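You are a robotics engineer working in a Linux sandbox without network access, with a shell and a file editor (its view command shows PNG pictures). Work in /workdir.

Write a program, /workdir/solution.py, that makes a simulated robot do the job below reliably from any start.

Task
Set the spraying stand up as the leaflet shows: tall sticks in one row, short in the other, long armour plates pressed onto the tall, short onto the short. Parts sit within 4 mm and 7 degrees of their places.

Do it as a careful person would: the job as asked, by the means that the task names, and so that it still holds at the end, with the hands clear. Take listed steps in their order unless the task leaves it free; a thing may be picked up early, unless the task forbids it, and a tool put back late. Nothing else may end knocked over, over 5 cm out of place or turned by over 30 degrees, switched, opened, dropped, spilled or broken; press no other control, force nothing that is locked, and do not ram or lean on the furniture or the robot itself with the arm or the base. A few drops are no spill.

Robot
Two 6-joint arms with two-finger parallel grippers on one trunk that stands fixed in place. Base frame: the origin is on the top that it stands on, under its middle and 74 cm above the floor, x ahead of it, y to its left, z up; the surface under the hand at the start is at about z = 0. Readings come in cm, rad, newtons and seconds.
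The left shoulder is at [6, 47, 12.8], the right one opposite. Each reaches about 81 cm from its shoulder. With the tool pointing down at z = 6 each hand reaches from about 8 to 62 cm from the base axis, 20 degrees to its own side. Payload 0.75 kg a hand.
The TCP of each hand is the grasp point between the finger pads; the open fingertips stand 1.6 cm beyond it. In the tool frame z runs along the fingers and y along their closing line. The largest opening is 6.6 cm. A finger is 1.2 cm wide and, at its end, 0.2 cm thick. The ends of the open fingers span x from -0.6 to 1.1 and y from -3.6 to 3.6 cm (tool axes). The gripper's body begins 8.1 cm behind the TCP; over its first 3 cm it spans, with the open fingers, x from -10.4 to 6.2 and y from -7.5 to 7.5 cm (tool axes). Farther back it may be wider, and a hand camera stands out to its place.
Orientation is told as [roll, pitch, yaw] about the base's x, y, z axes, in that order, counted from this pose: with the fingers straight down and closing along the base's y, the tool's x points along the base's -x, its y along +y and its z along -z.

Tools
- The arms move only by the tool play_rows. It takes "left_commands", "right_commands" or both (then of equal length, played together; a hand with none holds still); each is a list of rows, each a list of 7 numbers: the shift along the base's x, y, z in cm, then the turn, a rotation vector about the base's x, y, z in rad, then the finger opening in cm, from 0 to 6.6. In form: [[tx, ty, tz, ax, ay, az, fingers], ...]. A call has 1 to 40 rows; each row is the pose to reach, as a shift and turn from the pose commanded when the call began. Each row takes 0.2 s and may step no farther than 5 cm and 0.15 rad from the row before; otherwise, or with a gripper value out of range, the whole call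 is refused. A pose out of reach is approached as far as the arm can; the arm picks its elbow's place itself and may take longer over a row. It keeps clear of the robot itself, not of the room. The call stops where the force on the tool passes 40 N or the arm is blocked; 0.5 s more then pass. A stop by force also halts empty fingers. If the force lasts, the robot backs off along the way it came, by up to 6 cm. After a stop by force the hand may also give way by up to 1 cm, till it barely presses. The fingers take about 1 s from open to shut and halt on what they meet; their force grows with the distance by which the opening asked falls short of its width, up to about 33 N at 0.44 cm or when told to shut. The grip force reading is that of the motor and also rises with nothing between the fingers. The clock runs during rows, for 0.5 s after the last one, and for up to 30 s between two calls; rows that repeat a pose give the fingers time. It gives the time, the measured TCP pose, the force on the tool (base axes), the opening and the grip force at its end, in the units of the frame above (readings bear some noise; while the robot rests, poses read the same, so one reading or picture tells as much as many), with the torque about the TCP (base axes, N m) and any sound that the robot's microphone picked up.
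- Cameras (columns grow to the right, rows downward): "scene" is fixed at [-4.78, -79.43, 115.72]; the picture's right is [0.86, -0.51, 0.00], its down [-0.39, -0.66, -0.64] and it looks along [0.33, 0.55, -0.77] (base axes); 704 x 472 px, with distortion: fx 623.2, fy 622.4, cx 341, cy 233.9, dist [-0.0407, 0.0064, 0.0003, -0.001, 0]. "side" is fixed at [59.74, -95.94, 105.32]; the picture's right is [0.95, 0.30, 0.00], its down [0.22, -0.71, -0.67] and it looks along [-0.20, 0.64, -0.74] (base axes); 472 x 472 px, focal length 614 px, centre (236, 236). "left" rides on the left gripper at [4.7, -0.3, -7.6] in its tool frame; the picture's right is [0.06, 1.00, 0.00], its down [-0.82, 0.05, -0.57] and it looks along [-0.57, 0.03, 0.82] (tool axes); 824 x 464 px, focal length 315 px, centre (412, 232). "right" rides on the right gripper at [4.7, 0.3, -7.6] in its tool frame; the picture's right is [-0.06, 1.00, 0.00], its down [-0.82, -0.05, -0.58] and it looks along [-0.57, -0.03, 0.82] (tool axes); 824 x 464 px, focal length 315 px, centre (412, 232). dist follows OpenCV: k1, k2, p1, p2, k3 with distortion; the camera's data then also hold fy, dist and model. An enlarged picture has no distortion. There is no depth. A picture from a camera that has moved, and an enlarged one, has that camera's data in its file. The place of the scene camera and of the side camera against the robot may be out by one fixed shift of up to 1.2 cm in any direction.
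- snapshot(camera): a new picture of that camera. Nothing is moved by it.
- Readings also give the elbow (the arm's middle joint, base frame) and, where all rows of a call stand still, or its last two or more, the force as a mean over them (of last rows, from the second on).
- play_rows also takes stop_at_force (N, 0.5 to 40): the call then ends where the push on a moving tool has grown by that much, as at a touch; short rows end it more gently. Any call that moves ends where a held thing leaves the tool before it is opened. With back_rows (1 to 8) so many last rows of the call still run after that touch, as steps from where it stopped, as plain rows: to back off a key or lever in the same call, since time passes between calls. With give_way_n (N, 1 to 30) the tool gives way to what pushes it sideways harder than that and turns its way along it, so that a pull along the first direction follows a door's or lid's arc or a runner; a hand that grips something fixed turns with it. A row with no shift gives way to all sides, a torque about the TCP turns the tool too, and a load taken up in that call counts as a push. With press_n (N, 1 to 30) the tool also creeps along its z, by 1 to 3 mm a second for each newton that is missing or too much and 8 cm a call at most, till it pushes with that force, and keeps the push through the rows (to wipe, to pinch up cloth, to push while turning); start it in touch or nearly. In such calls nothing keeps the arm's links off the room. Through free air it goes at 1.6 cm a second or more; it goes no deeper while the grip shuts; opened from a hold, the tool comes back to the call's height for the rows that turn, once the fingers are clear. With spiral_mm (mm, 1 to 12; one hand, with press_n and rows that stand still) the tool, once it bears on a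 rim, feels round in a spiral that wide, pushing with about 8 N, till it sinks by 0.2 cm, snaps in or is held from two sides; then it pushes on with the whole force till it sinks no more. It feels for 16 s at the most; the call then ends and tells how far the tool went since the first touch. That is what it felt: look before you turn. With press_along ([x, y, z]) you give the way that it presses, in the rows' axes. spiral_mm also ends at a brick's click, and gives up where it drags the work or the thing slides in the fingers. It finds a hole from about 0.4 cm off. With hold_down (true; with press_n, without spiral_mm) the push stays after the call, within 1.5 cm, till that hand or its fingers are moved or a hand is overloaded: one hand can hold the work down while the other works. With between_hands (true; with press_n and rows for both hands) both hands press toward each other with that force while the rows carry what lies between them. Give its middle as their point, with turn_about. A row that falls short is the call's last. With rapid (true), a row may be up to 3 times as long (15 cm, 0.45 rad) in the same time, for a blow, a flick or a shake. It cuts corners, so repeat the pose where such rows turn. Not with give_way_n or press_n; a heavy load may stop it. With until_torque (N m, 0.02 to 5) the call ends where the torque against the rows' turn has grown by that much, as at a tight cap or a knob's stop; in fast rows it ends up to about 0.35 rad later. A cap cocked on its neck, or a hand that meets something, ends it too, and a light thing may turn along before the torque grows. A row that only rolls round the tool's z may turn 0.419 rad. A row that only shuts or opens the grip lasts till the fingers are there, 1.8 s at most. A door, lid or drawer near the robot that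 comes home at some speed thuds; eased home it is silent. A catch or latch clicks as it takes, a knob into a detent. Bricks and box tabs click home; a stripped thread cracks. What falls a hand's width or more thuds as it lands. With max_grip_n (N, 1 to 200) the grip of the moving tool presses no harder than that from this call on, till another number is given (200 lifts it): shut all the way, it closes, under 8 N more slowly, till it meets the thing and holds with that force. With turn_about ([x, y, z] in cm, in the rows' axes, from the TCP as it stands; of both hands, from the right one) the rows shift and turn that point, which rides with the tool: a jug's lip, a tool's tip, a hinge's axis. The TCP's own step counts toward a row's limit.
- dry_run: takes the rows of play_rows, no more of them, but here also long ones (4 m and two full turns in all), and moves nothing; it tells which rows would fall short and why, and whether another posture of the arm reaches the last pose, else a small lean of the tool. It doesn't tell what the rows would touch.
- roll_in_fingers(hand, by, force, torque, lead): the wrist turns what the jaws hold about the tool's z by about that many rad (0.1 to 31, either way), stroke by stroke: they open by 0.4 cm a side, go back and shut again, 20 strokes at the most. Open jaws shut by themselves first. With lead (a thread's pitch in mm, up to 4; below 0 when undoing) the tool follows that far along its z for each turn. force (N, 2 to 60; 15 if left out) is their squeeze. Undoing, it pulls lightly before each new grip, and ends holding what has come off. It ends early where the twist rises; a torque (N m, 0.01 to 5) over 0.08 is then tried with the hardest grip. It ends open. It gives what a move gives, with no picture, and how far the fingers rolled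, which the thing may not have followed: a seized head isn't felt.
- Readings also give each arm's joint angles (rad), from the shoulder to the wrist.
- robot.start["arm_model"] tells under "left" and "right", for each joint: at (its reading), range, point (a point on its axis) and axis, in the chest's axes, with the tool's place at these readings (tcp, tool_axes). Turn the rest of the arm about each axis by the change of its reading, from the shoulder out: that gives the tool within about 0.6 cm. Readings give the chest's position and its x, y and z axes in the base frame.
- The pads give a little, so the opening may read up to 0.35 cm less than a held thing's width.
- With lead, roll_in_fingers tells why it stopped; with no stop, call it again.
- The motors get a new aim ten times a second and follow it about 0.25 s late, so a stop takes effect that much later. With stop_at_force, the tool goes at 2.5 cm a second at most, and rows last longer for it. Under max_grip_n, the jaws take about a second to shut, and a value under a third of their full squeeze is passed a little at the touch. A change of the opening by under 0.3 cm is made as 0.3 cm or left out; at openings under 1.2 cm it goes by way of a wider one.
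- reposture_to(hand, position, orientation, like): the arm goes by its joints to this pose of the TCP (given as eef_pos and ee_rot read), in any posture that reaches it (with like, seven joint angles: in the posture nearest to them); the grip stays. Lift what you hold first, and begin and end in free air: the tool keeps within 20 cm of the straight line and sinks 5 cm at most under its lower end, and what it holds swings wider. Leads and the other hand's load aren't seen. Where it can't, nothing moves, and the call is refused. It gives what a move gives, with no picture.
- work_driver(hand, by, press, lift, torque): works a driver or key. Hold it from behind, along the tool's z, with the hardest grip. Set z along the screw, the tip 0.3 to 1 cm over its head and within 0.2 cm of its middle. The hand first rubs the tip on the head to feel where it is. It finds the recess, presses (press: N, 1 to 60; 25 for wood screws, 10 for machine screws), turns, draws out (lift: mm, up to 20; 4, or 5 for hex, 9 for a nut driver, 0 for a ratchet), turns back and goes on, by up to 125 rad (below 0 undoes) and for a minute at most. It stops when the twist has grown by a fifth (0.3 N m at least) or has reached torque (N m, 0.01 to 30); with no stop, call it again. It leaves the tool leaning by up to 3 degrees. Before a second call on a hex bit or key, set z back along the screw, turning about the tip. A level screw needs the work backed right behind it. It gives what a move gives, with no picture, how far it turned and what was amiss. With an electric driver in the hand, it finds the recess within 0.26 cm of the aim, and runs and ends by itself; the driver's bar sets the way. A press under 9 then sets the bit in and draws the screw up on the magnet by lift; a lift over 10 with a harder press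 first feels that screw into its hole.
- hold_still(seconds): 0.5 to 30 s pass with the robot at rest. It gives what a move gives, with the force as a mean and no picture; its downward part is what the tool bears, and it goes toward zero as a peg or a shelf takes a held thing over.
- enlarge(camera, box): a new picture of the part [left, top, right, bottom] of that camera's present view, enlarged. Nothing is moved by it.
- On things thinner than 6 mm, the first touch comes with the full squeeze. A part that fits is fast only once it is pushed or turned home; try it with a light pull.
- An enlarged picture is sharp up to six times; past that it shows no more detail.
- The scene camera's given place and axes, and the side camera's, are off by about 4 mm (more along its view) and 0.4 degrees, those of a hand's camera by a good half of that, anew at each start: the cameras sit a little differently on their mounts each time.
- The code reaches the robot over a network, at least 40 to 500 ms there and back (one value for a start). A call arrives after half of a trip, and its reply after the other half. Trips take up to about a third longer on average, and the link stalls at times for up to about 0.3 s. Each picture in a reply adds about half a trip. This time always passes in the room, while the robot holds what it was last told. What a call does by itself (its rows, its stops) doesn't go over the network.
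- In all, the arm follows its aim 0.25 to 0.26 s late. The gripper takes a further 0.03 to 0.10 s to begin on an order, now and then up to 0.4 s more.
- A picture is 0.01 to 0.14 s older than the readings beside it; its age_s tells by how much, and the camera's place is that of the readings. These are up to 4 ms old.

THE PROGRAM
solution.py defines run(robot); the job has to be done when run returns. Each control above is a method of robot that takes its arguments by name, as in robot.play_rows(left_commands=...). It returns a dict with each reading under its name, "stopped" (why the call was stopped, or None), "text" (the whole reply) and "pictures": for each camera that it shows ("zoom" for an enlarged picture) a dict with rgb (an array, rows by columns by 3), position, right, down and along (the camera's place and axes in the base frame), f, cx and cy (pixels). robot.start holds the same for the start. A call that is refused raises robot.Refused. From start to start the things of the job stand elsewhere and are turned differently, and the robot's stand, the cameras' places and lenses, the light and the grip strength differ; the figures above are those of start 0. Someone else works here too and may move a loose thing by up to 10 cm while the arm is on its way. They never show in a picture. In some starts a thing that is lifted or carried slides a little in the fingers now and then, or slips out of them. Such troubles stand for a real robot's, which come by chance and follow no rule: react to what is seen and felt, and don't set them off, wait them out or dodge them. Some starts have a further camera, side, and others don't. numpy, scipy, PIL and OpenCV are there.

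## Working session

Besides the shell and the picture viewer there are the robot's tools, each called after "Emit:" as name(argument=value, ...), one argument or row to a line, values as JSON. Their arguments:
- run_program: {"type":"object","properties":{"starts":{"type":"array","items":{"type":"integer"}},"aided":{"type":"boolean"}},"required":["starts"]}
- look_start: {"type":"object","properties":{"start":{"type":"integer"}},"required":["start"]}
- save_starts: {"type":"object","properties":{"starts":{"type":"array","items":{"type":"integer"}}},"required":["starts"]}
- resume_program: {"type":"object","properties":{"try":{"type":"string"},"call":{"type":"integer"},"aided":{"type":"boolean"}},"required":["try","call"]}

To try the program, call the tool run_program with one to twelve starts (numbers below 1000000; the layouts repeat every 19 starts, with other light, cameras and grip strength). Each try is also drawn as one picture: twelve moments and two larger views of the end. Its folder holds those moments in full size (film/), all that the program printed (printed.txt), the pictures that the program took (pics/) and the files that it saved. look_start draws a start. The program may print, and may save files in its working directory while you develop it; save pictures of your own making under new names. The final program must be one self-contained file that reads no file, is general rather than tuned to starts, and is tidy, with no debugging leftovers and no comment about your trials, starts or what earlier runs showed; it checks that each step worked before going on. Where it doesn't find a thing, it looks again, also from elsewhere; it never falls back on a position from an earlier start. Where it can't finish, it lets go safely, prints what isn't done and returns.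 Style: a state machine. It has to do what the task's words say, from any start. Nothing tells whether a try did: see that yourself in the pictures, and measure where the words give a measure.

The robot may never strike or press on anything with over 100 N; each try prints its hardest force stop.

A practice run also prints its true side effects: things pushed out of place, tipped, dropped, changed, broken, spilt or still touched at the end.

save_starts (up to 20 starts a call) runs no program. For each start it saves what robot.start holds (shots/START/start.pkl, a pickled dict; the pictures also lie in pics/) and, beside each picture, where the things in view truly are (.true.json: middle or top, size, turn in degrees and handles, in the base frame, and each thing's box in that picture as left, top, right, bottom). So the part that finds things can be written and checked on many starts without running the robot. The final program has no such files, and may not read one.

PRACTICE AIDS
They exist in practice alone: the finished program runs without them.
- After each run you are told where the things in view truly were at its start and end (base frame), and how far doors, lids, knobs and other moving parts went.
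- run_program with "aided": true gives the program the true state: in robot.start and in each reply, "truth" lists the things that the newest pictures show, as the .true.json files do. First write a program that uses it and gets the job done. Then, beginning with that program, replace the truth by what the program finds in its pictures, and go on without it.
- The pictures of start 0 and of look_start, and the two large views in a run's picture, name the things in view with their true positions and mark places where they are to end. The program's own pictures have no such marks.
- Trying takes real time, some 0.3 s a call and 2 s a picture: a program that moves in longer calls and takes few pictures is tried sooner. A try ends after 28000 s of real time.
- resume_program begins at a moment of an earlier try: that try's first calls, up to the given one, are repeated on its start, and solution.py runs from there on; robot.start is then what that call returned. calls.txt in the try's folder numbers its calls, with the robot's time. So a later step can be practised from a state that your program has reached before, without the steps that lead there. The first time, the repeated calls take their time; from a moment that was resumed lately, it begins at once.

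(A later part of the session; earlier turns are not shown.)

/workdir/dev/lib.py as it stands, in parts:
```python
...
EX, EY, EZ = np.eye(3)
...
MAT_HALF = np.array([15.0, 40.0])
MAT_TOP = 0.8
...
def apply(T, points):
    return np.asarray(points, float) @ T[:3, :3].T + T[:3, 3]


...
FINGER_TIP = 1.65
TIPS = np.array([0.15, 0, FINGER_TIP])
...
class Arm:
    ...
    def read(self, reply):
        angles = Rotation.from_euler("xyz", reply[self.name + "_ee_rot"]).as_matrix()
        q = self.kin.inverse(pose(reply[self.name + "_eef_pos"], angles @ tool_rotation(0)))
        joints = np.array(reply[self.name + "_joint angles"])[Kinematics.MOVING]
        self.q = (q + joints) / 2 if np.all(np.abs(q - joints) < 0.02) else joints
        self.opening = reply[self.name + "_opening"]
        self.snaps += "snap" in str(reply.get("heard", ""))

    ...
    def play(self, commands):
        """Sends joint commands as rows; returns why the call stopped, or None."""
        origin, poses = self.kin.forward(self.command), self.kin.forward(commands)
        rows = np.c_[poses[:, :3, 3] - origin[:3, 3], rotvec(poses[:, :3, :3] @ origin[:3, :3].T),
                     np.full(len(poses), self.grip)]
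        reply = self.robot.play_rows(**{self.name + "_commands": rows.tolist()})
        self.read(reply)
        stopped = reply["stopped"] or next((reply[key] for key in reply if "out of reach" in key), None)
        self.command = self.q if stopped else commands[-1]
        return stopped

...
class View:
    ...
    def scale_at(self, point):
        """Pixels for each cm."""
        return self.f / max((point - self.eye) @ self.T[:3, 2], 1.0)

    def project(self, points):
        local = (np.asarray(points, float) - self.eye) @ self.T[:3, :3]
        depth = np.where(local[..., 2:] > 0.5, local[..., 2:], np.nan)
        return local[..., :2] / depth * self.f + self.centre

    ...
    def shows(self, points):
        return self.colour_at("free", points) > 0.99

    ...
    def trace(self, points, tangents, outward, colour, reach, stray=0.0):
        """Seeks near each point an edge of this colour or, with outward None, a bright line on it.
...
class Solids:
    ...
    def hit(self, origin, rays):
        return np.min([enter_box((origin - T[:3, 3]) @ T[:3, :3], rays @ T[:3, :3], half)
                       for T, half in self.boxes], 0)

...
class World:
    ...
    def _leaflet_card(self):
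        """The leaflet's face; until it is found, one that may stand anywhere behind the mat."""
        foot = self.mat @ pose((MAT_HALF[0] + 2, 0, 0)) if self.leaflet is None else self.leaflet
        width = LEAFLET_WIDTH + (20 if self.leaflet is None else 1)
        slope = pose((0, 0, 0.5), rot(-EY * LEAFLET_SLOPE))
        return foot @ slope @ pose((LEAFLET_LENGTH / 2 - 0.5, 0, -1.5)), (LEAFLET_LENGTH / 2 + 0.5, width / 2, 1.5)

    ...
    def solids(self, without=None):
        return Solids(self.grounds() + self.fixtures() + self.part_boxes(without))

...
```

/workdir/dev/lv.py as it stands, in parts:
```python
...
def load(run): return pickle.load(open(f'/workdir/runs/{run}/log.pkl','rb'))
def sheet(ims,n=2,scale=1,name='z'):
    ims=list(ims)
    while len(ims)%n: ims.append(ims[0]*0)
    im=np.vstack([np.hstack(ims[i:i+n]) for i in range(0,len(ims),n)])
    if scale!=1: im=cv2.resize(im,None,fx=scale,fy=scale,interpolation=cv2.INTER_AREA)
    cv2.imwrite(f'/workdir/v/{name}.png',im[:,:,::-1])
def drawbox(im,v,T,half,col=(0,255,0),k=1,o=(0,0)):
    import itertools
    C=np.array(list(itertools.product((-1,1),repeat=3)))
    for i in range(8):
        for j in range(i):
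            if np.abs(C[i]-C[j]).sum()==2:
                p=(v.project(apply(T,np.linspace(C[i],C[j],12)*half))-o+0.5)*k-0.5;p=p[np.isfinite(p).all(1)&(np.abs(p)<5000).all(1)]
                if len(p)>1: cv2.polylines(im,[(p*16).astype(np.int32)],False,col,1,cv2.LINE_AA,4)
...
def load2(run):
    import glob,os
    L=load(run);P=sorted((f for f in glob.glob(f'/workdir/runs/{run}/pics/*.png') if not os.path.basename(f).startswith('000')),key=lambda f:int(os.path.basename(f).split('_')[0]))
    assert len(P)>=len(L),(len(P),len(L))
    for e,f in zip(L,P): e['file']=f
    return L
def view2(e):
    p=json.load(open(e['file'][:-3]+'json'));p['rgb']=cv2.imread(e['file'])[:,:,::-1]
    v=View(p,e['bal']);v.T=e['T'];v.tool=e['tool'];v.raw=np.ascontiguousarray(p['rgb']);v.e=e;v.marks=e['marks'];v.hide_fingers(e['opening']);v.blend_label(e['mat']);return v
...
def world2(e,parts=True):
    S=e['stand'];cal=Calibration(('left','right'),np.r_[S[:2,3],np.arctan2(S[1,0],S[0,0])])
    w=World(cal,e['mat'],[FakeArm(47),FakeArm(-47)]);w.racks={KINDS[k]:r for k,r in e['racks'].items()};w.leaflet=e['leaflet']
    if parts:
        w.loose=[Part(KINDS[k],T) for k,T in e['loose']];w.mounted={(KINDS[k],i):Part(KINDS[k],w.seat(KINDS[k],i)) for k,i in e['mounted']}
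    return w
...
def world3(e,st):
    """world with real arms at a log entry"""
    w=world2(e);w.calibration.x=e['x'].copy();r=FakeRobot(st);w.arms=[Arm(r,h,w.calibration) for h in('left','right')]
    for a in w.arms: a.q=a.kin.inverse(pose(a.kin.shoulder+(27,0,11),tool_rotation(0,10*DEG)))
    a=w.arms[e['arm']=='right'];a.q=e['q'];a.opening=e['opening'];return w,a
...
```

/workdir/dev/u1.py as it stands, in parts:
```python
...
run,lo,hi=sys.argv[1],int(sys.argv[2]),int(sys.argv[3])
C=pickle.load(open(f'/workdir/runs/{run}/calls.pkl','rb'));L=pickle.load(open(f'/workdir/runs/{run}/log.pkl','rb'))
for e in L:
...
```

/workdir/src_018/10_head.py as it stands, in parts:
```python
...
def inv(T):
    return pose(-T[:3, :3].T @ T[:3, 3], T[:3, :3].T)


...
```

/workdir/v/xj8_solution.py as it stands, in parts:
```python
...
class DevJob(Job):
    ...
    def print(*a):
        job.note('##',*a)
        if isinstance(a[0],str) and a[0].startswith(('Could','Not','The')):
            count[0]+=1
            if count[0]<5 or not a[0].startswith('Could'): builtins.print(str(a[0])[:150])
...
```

Emit:
run_program(
  starts=[0,1,2,3,5,6,7,9],
  aided=true,
)

```text
start 0: the program ran to its end; ended at 483 s after 224 calls; force stops 0; side effects: none; picture: runs/036_start0/film.png
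truly, at the start (base frame, cm): tall painting stick middle [44.0, 9.0, 6.1], turned -90.0 degrees; tall painting stick middle [44.0, 14.0, 6.1], turned -90.0 degrees; tall painting stick middle [44.0, 19.0, 6.1], turned -90.0 degrees; tall painting stick middle [44.0, 24.0, 6.1], turned -90.0 degrees; short painting stick middle [44.0, -29.0, 4.6], turned -90.0 degrees; short painting stick middle [44.0, -34.0, 4.6], turned -90.0 degrees; short painting stick middle [44.0, -39.0, 4.6], turned -90.0 degrees; short painting stick middle [44.0, -44.0, 4.6], turned -90.0 degrees; long bent armour plate middle [35.1, 4.6, 1.5], turned -14.0 degrees; long bent armour plate middle [48.5, 31.5, 1.0], turned -19.0 degrees; long bent armour plate middle [15.6, -7.0, 0.7], turned -141.0 degrees; long bent armour plate middle [25.6, 23.4, 1.5], turned 119.0 degrees; short bent armour plate middle [38.7, -24.5, 1.5], turned 83.0 degrees; short bent armour plate middle [46.2, -48.2, 1.5], turned 133.0 degrees; short bent armour plate middle [23.2, -6.7, 1.5], turned 99.0 degrees; short bent armour plate middle [27.6, -32.7, 1.5], turned 81.0 degrees
truly, at the end (base frame, cm): tall painting stick middle [51.7, -11.4, 0.6], turned -11.0 degrees; tall painting stick middle [44.2, -7.3, 6.5], turned -107.0 degrees; tall painting stick middle [44.2, -12.7, 6.5], turned -134.0 degrees; tall painting stick middle [44.3, -1.9, 6.5], turned -119.0 degrees; short painting stick middle [44.0, -29.0, 4.6], turned -90.0 degrees; short painting stick middle [44.0, -34.0, 4.6], turned -90.0 degrees; short painting stick middle [44.0, -39.0, 4.6], turned -90.0 degrees; short painting stick middle [44.0, -44.0, 4.6], turned -90.0 degrees; long bent armour plate middle [35.1, 4.6, 1.5],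 turned -14.0 degrees; long bent armour plate middle [48.5, 31.5, 1.0], turned -19.0 degrees; long bent armour plate middle [15.6, -7.0, 0.7], turned -141.0 degrees; long bent armour plate middle [25.6, 23.4, 1.5], turned 119.0 degrees; short bent armour plate middle [38.7, -24.5, 1.5], turned 83.0 degrees; short bent armour plate middle [46.2, -48.2, 1.5], turned 133.0 degrees; short bent armour plate middle [23.2, -6.7, 1.5], turned 99.0 degrees; short bent armour plate middle [27.6, -32.7, 1.5], turned 81.0 degrees
Could not close the fingers on the part: the fingers closed to 0.0 cm on a tall stick
Could not decide which part goes where next: no tall stick is in sight and in reach
Could not decide which part goes where next: no tall stick is in sight and in reach
Could not decide which part goes where next: no tall stick is in sight and in reach
Not done: tall stick 1, long plate 1, long plate 2, long plate 3, long plate 4, short stick 1, short stick 2, short stick 3, short stick 4, short plat
real 758 cpu 102 troubles 25

start 1: the program ran to its end; ended at 645 s after 302 calls; force stops 0; side effects: none; picture: runs/036_start1/film.png
truly, at the start (base frame, cm): tall painting stick middle [44.0, 14.0, 6.1], turned -90.0 degrees; tall painting stick middle [44.0, 19.0, 6.1], turned -90.0 degrees; tall painting stick middle [44.0, 24.0, 6.1], turned -90.0 degrees; tall painting stick middle [44.0, 29.0, 6.1], turned -90.0 degrees; short painting stick middle [44.0, -24.0, 4.6], turned -90.0 degrees; short painting stick middle [44.0, -29.0, 4.6], turned -90.0 degrees; short painting stick middle [44.0, -34.0, 4.6], turned -90.0 degrees; short painting stick middle [44.0, -39.0, 4.6], turned -90.0 degrees; long bent armour plate middle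 [39.4, 10.6, 1.5], turned -24.0 degrees; long bent armour plate middle [36.6, 22.6, 1.5], turned -140.0 degrees; long bent armour plate middle [19.0, -15.4, 1.1], turned -20.0 degrees; long bent armour plate middle [29.9, 9.1, 1.5], turned 1.0 degrees; short bent armour plate middle [40.9, -22.0, 1.5], turned 89.0 degrees; short bent armour plate middle [30.9, -42.6, 1.5], turned -150.0 degrees; short bent armour plate middle [23.4, -22.9, 1.5], turned -75.0 degrees; short bent armour plate middle [23.0, -36.0, 1.5], turned 29.0 degrees
truly, at the end (base frame, cm): tall painting stick middle [53.2, -0.9, 0.6], turned -15.0 degrees; tall painting stick middle [44.2, 3.1, 6.5], turned -76.0 degrees; tall painting stick middle [44.2, -7.7, 6.5], turned -150.0 degrees; tall painting stick middle [44.2, -2.3, 6.5], turned -136.0 degrees; short painting stick middle [44.0, -24.0, 4.6], turned -90.0 degrees; short painting stick middle [44.0, -29.0, 4.6], turned -90.0 degrees; short painting stick middle [44.0, -34.0, 4.6], turned -90.0 degrees; short painting stick middle [44.0, -39.0, 4.6], turned -90.0 degrees; long bent armour plate middle [39.4, 10.6, 1.5], turned -24.0 degrees; long bent armour plate middle [36.6, 22.6, 1.5], turned -140.0 degrees; long bent armour plate middle [19.0, -15.4, 1.1], turned -20.0 degrees; long bent armour plate middle [29.9, 9.1, 1.5], turned 1.0 degrees; short bent armour plate middle [40.9, -22.0, 1.5], turned 89.0 degrees; short bent armour plate middle [30.9, -42.6, 1.5], turned -150.0 degrees; short bent armour plate middle [23.4, -22.9, 1.5], turned -75.0 degrees; short bent armour plate middle [23.0, -36.0, 1.5], turned 30.0 degrees
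Could not put a stick into its hole: the tall stick misses its hole
Could not close the fingers on the part: the fingers closed to 0.0 cm on a tall stick
Could not close the fingers on the part: the fingers closed to 0.0 cm on a tall stick
Could not close the fingers on the part: the fingers closed to 0.0 cm on a tall stick
Not done: tall stick 1, long plate 1, long plate 2, long plate 3, long plate 4, short stick 1, short stick 2, short stick 3, short stick 4, short plat
real 876 cpu 146 troubles 22

start 2: the program ran to its end; ended at 341 s after 168 calls; force stops 0; side effects: none; picture: runs/036_start2/film.png
truly, at the start (base frame, cm): tall painting stick middle [44.0, 14.0, 6.1], turned -90.0 degrees; tall painting stick middle [44.0, 19.0, 6.1], turned -90.0 degrees; tall painting stick middle [44.0, 24.0, 6.1], turned -90.0 degrees; tall painting stick middle [44.0, 29.0, 6.1], turned -90.0 degrees; short painting stick middle [44.0, -24.0, 4.6], turned -90.0 degrees; short painting stick middle [44.0, -29.0, 4.6], turned -90.0 degrees; short painting stick middle [44.0, -34.0, 4.6], turned -90.0 degrees; short painting stick middle [44.0, -39.0, 4.6], turned -90.0 degrees; long bent armour plate middle [31.5, 5.7, 1.5], turned -90.0 degrees; long bent armour plate middle [42.5, 36.6, 1.0], turned 13.0 degrees; long bent armour plate middle [25.2, 26.9, 1.5], turned -85.0 degrees; long bent armour plate middle [21.2, 9.3, 1.5], turned 76.0 degrees; short bent armour plate middle [46.3, -19.3, 1.5], turned -40.0 degrees; short bent armour plate middle [51.9, -45.4, 0.7], turned 114.0 degrees; short bent armour plate middle [24.2, -7.6, 1.5], turned -27.0 degrees; short bent armour plate middle [17.2, -32.3, 0.7], turned -89.0 degrees
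truly, at the end (base frame, cm): tall painting stick middle [44.2, 3.1, 6.5], turned -90.0 degrees; tall painting stick middle [53.4, -4.7, 0.6], turned -169.0 degrees; tall painting stick middle [44.2, -7.6, 6.5], turned -88.0 degrees; tall painting stick middle [44.2, -2.2, 6.5], turned -73.0 degrees; short painting stick middle [44.0, -24.0, 4.6], turned -90.0 degrees; short painting stick middle [44.0, -29.0, 4.6], turned -90.0 degrees; short painting stick middle [44.0, -34.0, 4.6], turned -90.0 degrees; short painting stick middle [44.0, -39.0, 4.6], turned -90.0 degrees; long bent armour plate middle [31.5, 5.7, 1.5], turned -90.0 degrees; long bent armour plate middle [42.5, 36.8, 0.7], turned 12.0 degrees; long bent armour plate middle [25.2, 26.9, 1.5], turned -85.0 degrees; long bent armour plate middle [21.2, 9.3, 1.5], turned 76.0 degrees; short bent armour plate middle [46.3, -19.3, 1.5], turned -40.0 degrees; short bent armour plate middle [51.9, -45.4, 0.7], turned 114.0 degrees; short bent armour plate middle [24.2, -7.6, 1.5], turned -27.0 degrees; short bent armour plate middle [17.2, -32.3, 0.7], turned -89.0 degrees
Could not close the fingers on the part: the fingers closed to 0.0 cm on a tall stick
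Could not close the fingers on the part: the fingers closed to 0.0 cm on a tall stick
Could not close the fingers on the part: the fingers closed to 0.0 cm on a tall stick
Could not decide which part goes where next: no tall stick is in sight and in reach
Not done: tall stick 1, long plate 1, long plate 2, long plate 3, long plate 4, short stick 1, short stick 2, short stick 3, short stick 4, short plat
real 543 cpu 66 troubles 21

start 3: the program ran to its end; ended at 873 s after 335 calls; force stops 0; side effects: none; picture: runs/036_start3/film.png
truly, at the start (base frame, cm): tall painting stick middle [44.0, 19.0, 6.1], turned -90.0 degrees; tall painting stick middle [44.0, 24.0, 6.1], turned -90.0 degrees; tall painting stick middle [44.0, 29.0, 6.1], turned -90.0 degrees; tall painting stick middle [44.0, 34.0, 6.1], turned -90.0 degrees; short painting stick middle [44.0, -19.0, 4.6], turned -90.0 degrees; short painting stick middle [44.0, -24.0, 4.6], turned -90.0 degrees; short painting stick middle [44.0, -29.0, 4.6], turned -90.0 degrees; short painting stick middle [44.0, -34.0, 4.6], turned -90.0 degrees; long bent armour plate middle [48.3, 16.0, 1.5], turned 71.0 degrees; long bent armour plate middle [31.6, 37.7, 1.5], turned 63.0 degrees; long bent armour plate middle [22.7, 22.3, 1.5], turned 138.0 degrees; long bent armour plate middle [27.0, 1.4, 1.5], turned 35.0 degrees; short bent armour plate middle [44.5, -14.8, 1.5], turned -143.0 degrees; short bent armour plate middle [51.5, -30.3, 1.0], turned -89.0 degrees; short bent armour plate middle [26.1, 8.8, 1.5], turned 76.0 degrees; short bent armour plate middle [24.0, -25.1, 1.5], turned -17.0 degrees
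truly, at the end (base frame, cm): tall painting stick middle [44.2, -2.7, 6.5], turned -130.0 degrees; tall painting stick middle [44.2, 8.1, 6.5], turned -74.0 degrees; tall painting stick middle [44.2, 2.7, 6.5], turned -131.0 degrees; tall painting stick middle [52.6, 4.0, 0.6], turned -166.0 degrees; short painting stick middle [44.0, -19.0, 4.6], turned -90.0 degrees; short painting stick middle [44.0, -24.0, 4.6], turned -90.0 degrees; short painting stick middle [44.0, -29.0, 4.6], turned -90.0 degrees; short painting stick middle [44.0, -34.0, 4.6], turned -90.0 degrees; long bent armour plate middle [48.3, 16.0, 1.5], turned 71.0 degrees; long bent armour plate middle [31.6, 37.7, 1.5], turned 63.0 degrees; long bent armour plate middle [22.7, 22.3, 1.5], turned 138.0 degrees; long bent armour plate middle [27.0, 1.4, 1.5], turned 35.0 degrees; short bent armour plate middle [24.7, -9.9, 1.5], turned 150.0 degrees; short bent armour plate middle [51.5, -30.3, 1.0], turned -90.0 degrees; short bent armour plate middle [26.1, 8.8, 1.5], turned 76.0 degrees; short bent armour plate middle [24.0, -25.1, 1.5], turned -17.0 degrees
Could not hover over the part and measure it: the tall stick does not show where it was
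Could not decide which part goes where next: no tall stick is in sight and in reach
Could not decide which part goes where next: no tall stick is in sight and in reach
Could not decide which part goes where next: no tall stick is in sight and in reach
Not done: tall stick 1, long plate 1, long plate 2, long plate 3, long plate 4, short stick 1, short stick 2, short stick 3, short stick 4, short plat
real 1215 cpu 201 troubles 25

start 5: the program ran to its end; ended at 477 s after 242 calls; force stops 0; side effects: none; picture: runs/036_start5/film.png
truly, at the start (base frame, cm): tall painting stick middle [39.0, 19.0, 6.1], turned -90.0 degrees; tall painting stick middle [39.0, 24.0, 6.1], turned -90.0 degrees; tall painting stick middle [39.0, 29.0, 6.1], turned -90.0 degrees; tall painting stick middle [39.0, 34.0, 6.1], turned -90.0 degrees; short painting stick middle [39.0, -19.0, 4.6], turned -90.0 degrees; short painting stick middle [39.0, -24.0, 4.6], turned -90.0 degrees; short painting stick middle [39.0, -29.0, 4.6], turned -90.0 degrees; short painting stick middle [39.0, -34.0, 4.6], turned -90.0 degrees; long bent armour plate middle [47.0, 17.8, 0.9], turned 73.0 degrees; long bent armour plate middle [47.1, 38.3, 0.9], turned 110.0 degrees; long bent armour plate middle [21.8, 37.2, 1.5], turned 17.0 degrees; long bent armour plate middle [24.9, 0.0, 1.5], turned -59.0 degrees; short bent armour plate middle [26.9, -16.5, 1.5], turned -110.0 degrees; short bent armour plate middle [43.9, -39.0, 1.5], turned 174.0 degrees; short bent armour plate middle [18.0, 5.7, 1.5], turned -161.0 degrees; short bent armour plate middle [21.7, -29.6, 1.5], turned -146.0 degrees
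truly, at the end (base frame, cm): tall painting stick middle [39.2, -8.1, 6.5], turned -62.0 degrees; tall painting stick middle [39.2, 2.7, 6.5], turned -91.0 degrees; tall painting stick middle [39.2, -2.7, 6.5], turned -77.0 degrees; tall painting stick middle [39.3, 8.1, 6.5], turned -90.0 degrees; short painting stick middle [39.0, -19.0, 4.6], turned -90.0 degrees; short painting stick middle [39.0, -24.0, 4.6], turned -90.0 degrees; short painting stick middle [39.0, -29.0, 4.6], turned -90.0 degrees; short painting stick middle [39.0, -34.0, 4.6], turned -90.0 degrees; long bent armour plate middle [47.0, 17.8, 0.9], turned 73.0 degrees; long bent armour plate middle [47.1, 38.3, 0.9], turned 110.0 degrees; long bent armour plate middle [21.8, 37.2, 1.5], turned 17.0 degrees; long bent armour plate middle [24.9, 0.0, 1.5], turned -59.0 degrees; short bent armour plate middle [26.9, -16.5, 1.5], turned -110.0 degrees; short bent armour plate middle [43.9, -39.0, 1.5], turned 174.0 degrees; short bent armour plate middle [18.0, 5.7, 1.5], turned -161.0 degrees; short bent armour plate middle [21.7, -29.6, 1.5], turned -146.0 degrees
Could not close the fingers on the part: the fingers closed to 0.0 cm on a tall stick
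Could not close the fingers on the part: the fingers closed to 0.0 cm on a tall stick
Could not close the fingers on the part: the fingers closed to 0.0 cm on a tall stick
Could not close the fingers on the part: the fingers closed to 0.0 cm on a tall stick
Not done: long plate 1, long plate 2, long plate 3, long plate 4, short stick 1, short stick 2, short stick 3, short stick 4, short plate 1, short pla
real 702 cpu 107 troubles 4

start 6: the program ran to its end; ended at 395 s after 182 calls; force stops 0; side effects: none; picture: runs/036_start6/film.png
truly, at the start (base frame, cm): tall painting stick middle [39.0, 19.0, 6.1], turned -90.0 degrees; tall painting stick middle [39.0, 24.0, 6.1], turned -90.0 degrees; tall painting stick middle [39.0, 29.0, 6.1], turned -90.0 degrees; tall painting stick middle [39.0, 34.0, 6.1], turned -90.0 degrees; short painting stick middle [39.0, -19.0, 4.6], turned -90.0 degrees; short painting stick middle [39.0, -24.0, 4.6], turned -90.0 degrees; short painting stick middle [39.0, -29.0, 4.6], turned -90.0 degrees; short painting stick middle [39.0, -34.0, 4.6], turned -90.0 degrees; long bent armour plate middle [26.3, -9.1, 1.5], turned 150.0 degrees; long bent armour plate middle [26.6, 39.2, 1.5], turned -12.0 degrees; long bent armour plate middle [22.6, 7.8, 1.5], turned -118.0 degrees; long bent armour plate middle [16.7, 16.4, 1.5], turned -46.0 degrees; short bent armour plate middle [26.5, -1.2, 1.5], turned 69.0 degrees; short bent armour plate middle [26.3, -34.2, 1.5], turned 84.0 degrees; short bent armour plate middle [23.0, -20.1, 1.5], turned -138.0 degrees; short bent armour plate middle [14.2, -23.9, 0.7], turned 74.0 degrees
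truly, at the end (base frame, cm): tall painting stick middle [39.2, -8.1, 6.5], turned 115.0 degrees; tall painting stick middle [39.2, -2.7, 6.5], turned -119.0 degrees; tall painting stick middle [39.2, 8.1, 6.5], turned -105.0 degrees; tall painting stick middle [39.2, 2.7, 6.5], turned -105.0 degrees; short painting stick middle [39.0, -19.0, 4.6], turned -90.0 degrees; short painting stick middle [39.0, -24.0, 4.6], turned -90.0 degrees; short painting stick middle [39.0, -29.0, 4.6], turned -90.0 degrees; short painting stick middle [39.0, -34.0, 4.6], turned -90.0 degrees; long bent armour plate middle [26.3, -9.1, 1.5], turned 150.0 degrees; long bent armour plate middle [26.6, 39.2, 1.5], turned -12.0 degrees; long bent armour plate middle [22.6, 7.8, 1.5], turned -118.0 degrees; long bent armour plate middle [16.7, 16.4, 1.5], turned -46.0 degrees; short bent armour plate middle [26.5, -1.2, 1.5], turned 69.0 degrees; short bent armour plate middle [26.3, -34.2, 1.5], turned 84.0 degrees; short bent armour plate middle [23.0, -20.1, 1.5], turned -138.0 degrees; short bent armour plate middle [14.2, -23.9, 0.7], turned 74.0 degrees
Not done: long plate 1, long plate 2, long plate 3, long plate 4, short stick 1, short stick 2, short stick 3, short stick 4, short plate 1, short pla
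real 657 cpu 75 troubles 0

start 7: the program ran to its end; ended at 445 s after 188 calls; force stops 0; side effects: none; picture: runs/036_start7/film.png
truly, at the start (base frame, cm): tall painting stick middle [44.0, 19.0, 6.1], turned -90.0 degrees; tall painting stick middle [44.0, 24.0, 6.1], turned -90.0 degrees; tall painting stick middle [44.0, 29.0, 6.1], turned -90.0 degrees; tall painting stick middle [44.0, 34.0, 6.1], turned -90.0 degrees; short painting stick middle [44.0, -19.0, 4.6], turned -90.0 degrees; short painting stick middle [44.0, -24.0, 4.6], turned -90.0 degrees; short painting stick middle [44.0, -29.0, 4.6], turned -90.0 degrees; short painting stick middle [44.0, -34.0, 4.6], turned -90.0 degrees; long bent armour plate middle [38.9, 16.5, 1.5], turned 111.0 degrees; long bent armour plate middle [52.7, 27.8, 0.9], turned -116.0 degrees; long bent armour plate middle [28.1, -9.2, 1.5], turned -151.0 degrees; long bent armour plate middle [21.8, 16.7, 1.5], turned 123.0 degrees; short bent armour plate middle [31.7, -0.6, 1.5], turned -16.0 degrees; short bent armour plate middle [42.8, -40.7, 1.2], turned -117.0 degrees; short bent armour plate middle [24.9, -1.0, 1.5], turned -122.0 degrees; short bent armour plate middle [30.0, -23.4, 1.5], turned -44.0 degrees
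truly, at the end (base frame, cm): tall painting stick middle [44.2, -8.1, 6.5], turned 74.0 degrees; tall painting stick middle [44.2, 8.1, 6.5], turned -60.0 degrees; tall painting stick middle [44.2, -2.7, 6.5], turned -133.0 degrees; tall painting stick middle [44.2, 2.7, 6.5], turned -120.0 degrees; short painting stick middle [44.0, -19.0, 4.6], turned -90.0 degrees; short painting stick middle [44.0, -24.0, 4.6], turned -90.0 degrees; short painting stick middle [44.0, -29.0, 4.6], turned -90.0 degrees; short painting stick middle [44.0, -34.0, 4.6], turned -90.0 degrees; long bent armour plate middle [38.9, 16.5, 1.5], turned 111.0 degrees; long bent armour plate middle [52.7, 27.8, 0.9], turned -116.0 degrees; long bent armour plate middle [28.1, -9.2, 1.5], turned -151.0 degrees; long bent armour plate middle [21.8, 16.7, 1.5], turned 123.0 degrees; short bent armour plate middle [31.7, -0.6, 1.5], turned -16.0 degrees; short bent armour plate middle [42.8, -40.8, 1.2], turned -117.0 degrees; short bent armour plate middle [24.9, -1.0, 1.5], turned -122.0 degrees; short bent armour plate middle [30.0, -23.4, 1.5], turned -44.0 degrees
Not done: long plate 1, long plate 2, long plate 3, long plate 4, short stick 1, short stick 2, short stick 3, short stick 4, short plate 1, short pla
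real 689 cpu 74 troubles 0

start 9: the program ran to its end; ended at 268 s after 154 calls; force stops 0; side effects: none; picture: runs/036_start9/film.png
truly, at the start (base frame, cm): tall painting stick middle [39.0, 19.0, 6.1], turned -90.0 degrees; tall painting stick middle [39.0, 24.0, 6.1], turned -90.0 degrees; tall painting stick middle [39.0, 29.0, 6.1], turned -90.0 degrees; tall painting stick middle [39.0, 34.0, 6.1], turned -90.0 degrees; short painting stick middle [39.0, -19.0, 4.6], turned -90.0 degrees; short painting stick middle [39.0, -24.0, 4.6], turned -90.0 degrees; short painting stick middle [39.0, -29.0, 4.6], turned -90.0 degrees; short painting stick middle [39.0, -34.0, 4.6], turned -90.0 degrees; long bent armour plate middle [35.1, 18.8, 1.5], turned -111.0 degrees; long bent armour plate middle [30.2, 31.9, 1.5], turned 99.0 degrees; long bent armour plate middle [23.8, -8.5, 1.5], turned -18.0 degrees; long bent armour plate middle [23.3, 4.7, 1.5], turned 25.0 degrees; short bent armour plate middle [47.0, -1.7, 0.9], turned -51.0 degrees; short bent armour plate middle [44.2, -41.5, 0.7], turned 7.0 degrees; short bent armour plate middle [21.5, -21.3, 1.5], turned -46.0 degrees; short bent armour plate middle [13.7, -30.7, 0.9], turned 88.0 degrees
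truly, at the end (base frame, cm): tall painting stick middle [39.0, 19.0, 6.1], turned -90.0 degrees; tall painting stick middle [39.0, 24.0, 6.1], turned -90.0 degrees; tall painting stick middle [39.0, 29.0, 6.1], turned -90.0 degrees; tall painting stick middle [38.9, 34.0, 6.1], turned -85.0 degrees; short painting stick middle [39.0, -19.0, 4.6], turned -90.0 degrees; short painting stick middle [39.0, -24.0, 4.6], turned -90.0 degrees; short painting stick middle [39.0, -29.0, 4.6], turned -90.0 degrees; short painting stick middle [39.0, -34.0, 4.6], turned -90.0 degrees; long bent armour plate middle [35.1, 18.8, 1.5], turned -111.0 degrees; long bent armour plate middle [30.2, 31.9, 1.5], turned 99.0 degrees; long bent armour plate middle [23.8, -8.5, 1.5], turned -18.0 degrees; long bent armour plate middle [23.3, 4.7, 1.5], turned 25.0 degrees; short bent armour plate middle [47.0, -1.7, 0.9], turned -51.0 degrees; short bent armour plate middle [44.2, -41.5, 0.7], turned 7.0 degrees; short bent armour plate middle [21.5, -21.3, 1.5], turned -46.0 degrees; short bent armour plate middle [13.7, -30.7, 0.9], turned 88.0 degrees
no gutter
Not done: tall stick 1, tall stick 2, tall stick 3, tall stick 4, long plate 1, long plate 2, long plate 3, long plate 4, short stick 1, short stick 2
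real 474 cpu 70 troubles 0
```

```bash
cd /workdir && for s in 0 1 2 3 5 6 7; do echo "== $s"; sed -n '/NEEDED/,$p' runs/036_start$s/trace.txt | grep -E "NEEDED|CHOOSE>APPROACH|SHOVE>|##" | sed -E 's/Could not [^:]*://; s/ look [0-9]+ t [^ ]+ cpu [^ ]+//; s/CHOOSE>APPROACH//; s/tall stick//; s/ +/ /g' | cut -c1-130 | head -11; done
```

```text
== 0
## NEEDED [(array([16.7, -1.5, 0.6]), 90)]
SHOVE>CHOOSE call 178-187 
 call 189-189 right [ 51.79 -14.66 0.58] up[-1. -0. -0.01] w1.2 -> [ 28. -14. 1.4] cost 16.3 z[ 0. -0.01 -1. ]
## the fingers closed to 0.0 cm on a 
 call 198-198 right [ 51.78 -14.67 0.55] up[-1. 0. -0.] w1.2 -> [ 28. -14. 1.4] cost 21.8 z[ 0. -0. -1.]
SHOVE>CHOOSE call 200-208 
## no is in sight and in reach
## no is in sight and in reach
## no is in sight and in reach
## no is in sight and in reach
## Not done: 1, long plate 1, long plate 2, long plate 3, long plate 4, short stick 1, short stick 2, short stick 3, short stick 4
== 1
## NEEDED [(array([15.9, -6.5, 0.6]), 90)]
 call 147-147 right [51.47 -9.55 0.58] up[ 0. 1. -0.01] w1.2 -> [27.5 -9. 1.4] cost 17.2 z[-0. 0.01 -1. ]
 call 151-151 right [51.47 -9.55 0.58] up[-0.04 1. -0.01] w1.2 -> [27.5 -9. 1.4] cost 17.0 z[-0.04 0.01 -1. ]
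## the fingers closed to 0.0 cm on a 
 call 161-161 right [51.46 -9.55 0.58] up[-0. 1. -0.01] w1.2 -> [27.5 -9. 1.4] cost 23.4 z[-0. 0.01 -1. ]
SHOVE>CHOOSE call 163-171 
SHOVE>CHOOSE call 171-181 
 call 187-187 left [51.97 0.42 0.6 ] up[-1. 0. 0.] w1.2 -> [24.5 -4. 1.4] cost 16.5 z[ 0.18 -0.31 -0.93]
 call 190-190 left [52.09 0.69 0.57] up[-0.87 0.5 0. ] w1.2 -> [27.5 -9. 1.4] cost 18.2 z[ 0.18 -0.31 -0.93]
## the fingers closed to 0.0 cm on a 
 call 201-201 left [52.08 0.7 0.56] up[-0.87 0.5 -0. ] w1.2 -> [27.5 -9. 1.4] cost 25.3 z[ 0.18 -0.31 -0.93]
== 2
## NEEDED [(array([16.94, 4.45, 0.6 ]), 90)]
SHOVE>CHOOSE call 123-130 
 call 130-130 right [51.47 -4.2 0.6 ] up[-1. 0. 0.] w1.2 -> [ 26.59 -14.57 1.4 ] cost 21.7 z[ 0.16 0.33 -0.93]
## the fingers closed to 0.0 cm on a 
 call 141-141 right [51.46 -4.33 0.55] up[-1. -0. -0.] w1.2 -> [ 26.59 -14.57 1.4 ] cost 27.9 z[ 0.16 0.32 -0.93]
## the fingers closed to 0.0 cm on a 
 call 152-152 right [51.1 -4.3 0.58] up[-1. -0. -0.] w1.2 -> [ 26.59 -14.57 1.4 ] cost 27.7 z[ 0.18 0.31 -0.93]
## the fingers closed to 0.0 cm on a 
## no is in sight and in reach
## no is in sight and in reach
## no is in sight and in reach
== 3
## NEEDED [(array([16.68, -2.25, 0.6 ]), 90)]
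 call 154-154 right short plate [ 44.63 -14.34 1.61] up[-0.06 -0.05 1. ] w3.0 -> [24.59 -9.6 1.45] cost 15.9 z[ 0.21 -0.38 -0.9 ]
 call 179-179 right [51.52 -0.94 1.45] up[ 0. -1. 0.] w1.2 -> [ 30.65 -17.04 1.4 ] cost 17.3 z[ 0.25 0.26 -0.93]
## the does not show where it was
SHOVE>CHOOSE call 184-194 
## no is in sight and in reach
## no is in sight and in reach
## no is in sight and in reach
## no is in sight and in reach
## Not done: 1, long plate 1, long plate 2, long plate 3, long plate 4, short stick 1, short stick 2, short stick 3, short stick 4
== 5
## NEEDED [(array([15.54, 6.74, 0.6 ]), 90)]
SHOVE>CHOOSE call 130-140 
SHOVE>CHOOSE call 142-150 
 call 150-150 right [47.93 1.08 0.6 ] up[-1. -0. 0.] w1.2 -> [23.11 12.57 1.4 ] cost 16.4 z[ 0.15 0.33 -0.93]
## the fingers closed to 0.0 cm on a 
 call 164-164 right [47.91 0.99 0.54] up[-1. 0. -0.] w1.2 -> [ 19.89 -12.4 1.4 ] cost 21.7 z[ 0.15 0.32 -0.93]
## the fingers closed to 0.0 cm on a 
 call 176-176 right [48.25 1.07 0.57] up[-1. 0. -0.01] w1.2 -> [ 19.89 -12.4 1.4 ] cost 27.8 z[ 0.15 0.32 -0.93]
## the fingers closed to 0.0 cm on a 
 call 187-187 right [48.26 1.09 0.56] up[-1. -0. -0.01] w1.2 -> [ 19.89 -12.4 1.4 ] cost 33.4 z[ 0.15 0.32 -0.94]
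## the fingers closed to 0.0 cm on a 
== 6
## NEEDED [(array([15.96, 4.74, 0.6 ]), 90)]
SHOVE>CHOOSE call 126-134 
 call 134-134 left [48.15 9.68 0.6 ] up[-1. -0. 0.] w1.2 -> [25.65 17.04 1.4 ] cost 12.1 z[ 0.23 -0.11 -0.97]
 call 151-151 left [26.23 16.81 1.38] up[-1. 0. -0.] w1.2 -> 0 cost 5.8 z[ 0.31 0.54 -0.79]
## Not done: long plate 1, long plate 2, long plate 3, long plate 4, short stick 1, short stick 2, short stick 3, short stick 4, s
== 7
## NEEDED [(array([17.5, 2.8, 0.6]), 90)]
SHOVE>CHOOSE call 131-134 
SHOVE>CHOOSE call 134-143 
 call 145-145 right [51.47 -0.84 0.6 ] up[-1. 0. 0.] w1.2 -> [ 23.5 -17. 1.4] cost 17.2 z[ 0.22 0.29 -0.93]
 call 166-166 right [ 23.53 -16.73 1.4 ] up[-1. -0. -0.] w1.2 -> 0 cost 5.7 z[ 0.32 -0.53 -0.79]
## Not done: long plate 1, long plate 2, long plate 3, long plate 4, short stick 1, short stick 2, short stick 3, short stick 4, s
```

```bash
cd /workdir/dev && cat > u7.py <<'E'
from lv import *
import re
for run in sys.argv[1:]:
    C=pickle.load(open(f'/workdir/runs/{run}/calls.pkl','rb'));L=load(run);tr=open(f'/workdir/runs/{run}/trace.txt').read();tr=tr[tr.index('NEEDED'):]
    for m in re.finditer(r'(?m)^GRIP>(\w+) call (\d+)-(\d+) look (\d+)',tr):
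        a,b,e=int(m[2]),int(m[3]),L[int(m[4])-1];T=e['target'][1]
        if T[2,3]>1 or 'stick' not in e['target'][0]: continue
        w,arm=world3(e,int(run.split('start')[1]));h=arm.name
        idx=[i for i in range(a,b) if C[i][0]=='play_rows' and C[i][2][h+'_opening']<1.5 and C[i-1][0]=='play_rows']
        if not idx: print(run,m[1],'no close');continue
        i=idx[0];arm.read(C[i-1][2]);op=arm.opening;tips=apply(arm.tool,[[0.15,s*op/2,FINGER_TIP] for s in(-1,1)]);tips=tips[np.argsort(tips[:,0])];F=C[i-1][2][h+'_force'];arm.read(C[i][2]);mid=apply(arm.tool,TIPS)
        S=lambda i:[(t['centre'],t['yaw']) for t in C[i][2]['truth'] if 'tall' in t['name'] and t['tilt']>40]
        M=inv(e['mat']);print(run[-2:],m[1][:3],'x',apply(M,T[:3,3])[0].round(1),'tips',*(apply(M,tips)[:,[0,2]]),'F',F,'after',apply(M,mid)[[0,2]],arm.opening,'n',i-a,S(i-1),S(i))
E
python u7.py 036_start{0,1,2,5,6,7} | sed 's/, /,/g'
```

```text
t0 REC x 15.8 tips [14.47  0.98] [17.18  0.98] F [1.1,0.7,4.5] after [15.82  1.13] 0.0 n 3 [([51.2,-15.8,0.6],2.0)] [([51.2,-15.8,0.6],2.0)]
t1 REC x 16.0 tips [14.63  0.83] [17.28  0.84] F [4.1,2.2,0.5] after [15.95  1.05] 0.0 n 4 [([51.4,-10.5,0.6],-180.0)] [([51.5,-10.5,0.6],180.0)]
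t1 REC x 16.6 tips [15.94  0.38] [18.43  1.06] F [-11.0,9.7,0.4] after [17.46  1.22] 0.0 n 4 [([52.0,-0.3,0.6],166.0)] [([52.4,-0.4,0.6],165.0)]
t1 REC x 17.3 tips [16.64  0.49] [19.15  1.19] F [-12.3,10.4,-0.3] after [17.99  1.05] 0.0 n 4 [([52.7,-0.4,0.6],-15.0)] [([53.3,-0.6,0.6],-14.0)]
t1 REC x 16.5 tips [15.84  0.42] [18.35  1.27] F [-5.5,4.7,0.9] after [17.34  1.14] 0.0 n 6 [([51.9,-0.5,0.6],168.0)] [([52.2,-0.5,0.6],167.0)]
t1 REC x 17.2 tips [16.46  0.59] [19.    1.28] F [-8.2,7.7,-0.4] after [18.    1.26] 0.0 n 7 [([52.6,-0.6,0.6],167.0)] [([52.9,-0.7,0.6],-14.0)]
t1 REC x 17.5 tips [16.8   0.51] [19.31  1.2 ] F [-12.0,10.7,0.8] after [18.35  1.22] 0.0 n 3 [([52.9,-0.7,0.6],-14.0)] [([53.2,-0.8,0.6],-14.0)]
t1 REC x 17.2 tips [16.71  0.53] [19.24  1.24] F [6.0,-6.3,-0.2] after [18.19  1.21] 0.0 n 8 [([52.6,-0.7,0.6],166.0)] [([53.0,-0.8,0.6],-15.0)]
t1 REC x 17.6 tips [17.36  0.63] [19.23  1.16] F [-4.5,2.0,1.2] after [18.52  1.2 ] 0.0 n 4 [([53.0,-0.8,0.6],-15.0)] [([53.3,-0.9,0.6],-16.0)]
t1 REC x 17.6 tips [17.36  0.58] [19.22  1.09] F [-11.9,10.3,-0.4] after [18.61  1.15] 0.0 n 3 [([53.0,-0.8,0.6],-16.0)] [([53.3,-0.9,0.6],-16.0)]
t2 REC x 17.0 tips [16.94  0.69] [18.47  1.11] F [-6.8,-4.8,1.1] after [17.93  1.28] 0.0 n 3 [([52.4,-5.1,0.6],18.0)] [([52.9,-4.9,0.6],13.0)]
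t2 REC x 16.6 tips [16.26  0.94] [18.15  1.45] F [-7.6,-6.3,-0.5] after [17.36  1.3 ] 0.0 n 5 [([52.0,-5.1,0.6],13.0)] [([52.2,-5.0,0.6],14.0)]
t2 REC x 16.8 tips [16.45  0.54] [18.33  1.06] F [-4.8,-2.8,0.6] after [17.52  1.16] 0.0 n 4 [([52.2,-5.0,0.6],14.0)] [([53.0,-4.8,0.6],14.0)]
t5 REC x 16.9 tips [16.7   0.36] [19.16  1.07] F [-3.5,-4.3,0.3] after [18.08  1.02] 0.0 n 7 [([47.4,1.0,0.6],20.0)] [([47.7,1.1,0.6],20.0)]
t5 REC x 17.2 tips [17.27  0.63] [19.09  1.14] F [-2.8,-2.2,0.9] after [18.32  1.09] 0.0 n 6 [([47.7,1.1,0.6],20.0)] [([47.8,1.2,0.6],20.0)]
t5 REC x 17.2 tips [17.28  0.48] [19.1  1. ] F [-3.5,-2.9,0.6] after [18.34  1.01] 0.0 n 5 [([47.7,1.2,0.6],20.0)] [([48.3,1.4,0.6],19.0)]
t5 REC x 17.8 tips [17.86  0.74] [19.41  1.19] F [-2.7,-2.4,1.4] after [18.8   1.12] 0.0 n 3 [([48.3,1.4,0.6],19.0)] [([48.4,1.5,0.6],18.0)]
t5 CAR x 18.0 tips [16.4   0.32] [18.96  0.32] F [-2.9,3.1,-0.1] after [17.65  0.25] 1.04 n 5 [([48.4,1.4,0.6],18.0)] [([48.3,1.4,0.6],19.0)]
t6 CAR x 17.6 tips [16.54  0.09] [18.3  0.6] F [-7.6,6.3,0.2] after [17.44  0.3 ] 1.04 n 4 [([47.9,10.2,0.6],-25.0)] [([47.9,10.2,0.6],-25.0)]
t7 CAR x 17.0 tips [16.36  0.6 ] [18.28  1.12] F [-6.5,-5.8,0.3] after [17.42  0.9 ] 1.04 n 5 [([52.4,-1.5,0.6],7.0)] [([52.6,-1.4,0.6],7.0)]
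```

```bash
cd /workdir && for s in 0 2 3 1; do echo "== $s"; sed -n '/NEEDED/,$p' runs/036_start$s/trace.txt | grep -E "SEARCH>|##|SHOVE>" | sed -E 's/SEARCH>CHOOSE.*\[(.), .*/\1/; s/## Could not decide.*/N/; s/## Could not close.*/C/; s/SHOVE.*/S/; s/##.*/#/' | tr -d '\n'; echo; done; cd dev; python - <<'E'
from lv import *
for s in (0,2,3,1):
    L=load(f'036_start{s}');e=L[-1];M=inv(e['mat'])
    P=[apply(M,T[:3,3]).round(1).tolist()+[round(np.degrees(np.arctan2(*(M@T)[:2,2])))] for e in L[-12:] for k,T in e['loose'] if 'tall' in k]
    print(s,P[-2:],'leaf',apply(M,e['leaflet'][:3,3]),np.degrees(np.arctan2(*(M@e['leaflet'])[1::-1,0])))
E
```

```text
== 0
#S0CS1110NNNN#
== 2
#SCCCNNN#
== 3
##S11111111111111N11111111111111N11111111111111N11111111111111N#
== 1
#CSS10CCCCNCCCCN#
0 [[15.8, -5.7, 0.6, -2], [15.8, -5.7, 0.5, -2]] leaf [18.  2.  0.] -1.0
2 [[16.8, 0.1, 0.6, -14], [16.7, 0.1, 0.6, -14]] leaf [18.59 -8.83  0.  ] -2.0000000000000004
3 [] leaf [17.38  5.52  0.  ] 1.0000000000000004
1 [[17.6, 4.2, 0.6, -164], [17.6, 4.2, 0.6, -164]] leaf [19.33  4.33  0.  ] -1.5000000000000002
```

```bash
cd /workdir/dev && python - <<'E'
from lv import *
ims=[]
for s,p in ((3,(52.6,4.0,0.6)),(2,(53.4,-4.7,0.6)),(1,(53.2,-0.9,0.6))):
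    L=load2(f'036_start{s}');C=[]
    for e in L[-14:]:
        v=view2(e);P=np.array(p)+(e['mat'][:3,3]-{3:(35.35,0,0),2:(35.35,-5,0),1:(35.35,-5,0)}[s]);w=world2(e)
        if v.shows(P) and w.solids().hit(v.eye,P[None]+0.6*EZ-v.eye)[0]>0.95: C.append((v.scale_at(P),e,P))
    _,e,P=max(C,key=lambda c:c[0]);v=view2(e);w=world2(e);im=v.raw.copy()
    drawbox(im,v,*w._leaflet_card(),(255,0,0));drawbox(im,v,w.mat,np.array((*MAT_HALF,MAT_TOP)),(255,255,0))
    c=v.project(P).astype(int);o=np.clip(c-(170,130),0,(824-340,464-260));ims.append(im[o[1]:o[1]+260,o[0]:o[0]+340])
sheet(ims,3,1.3)
E
```

```text
(no output)
```

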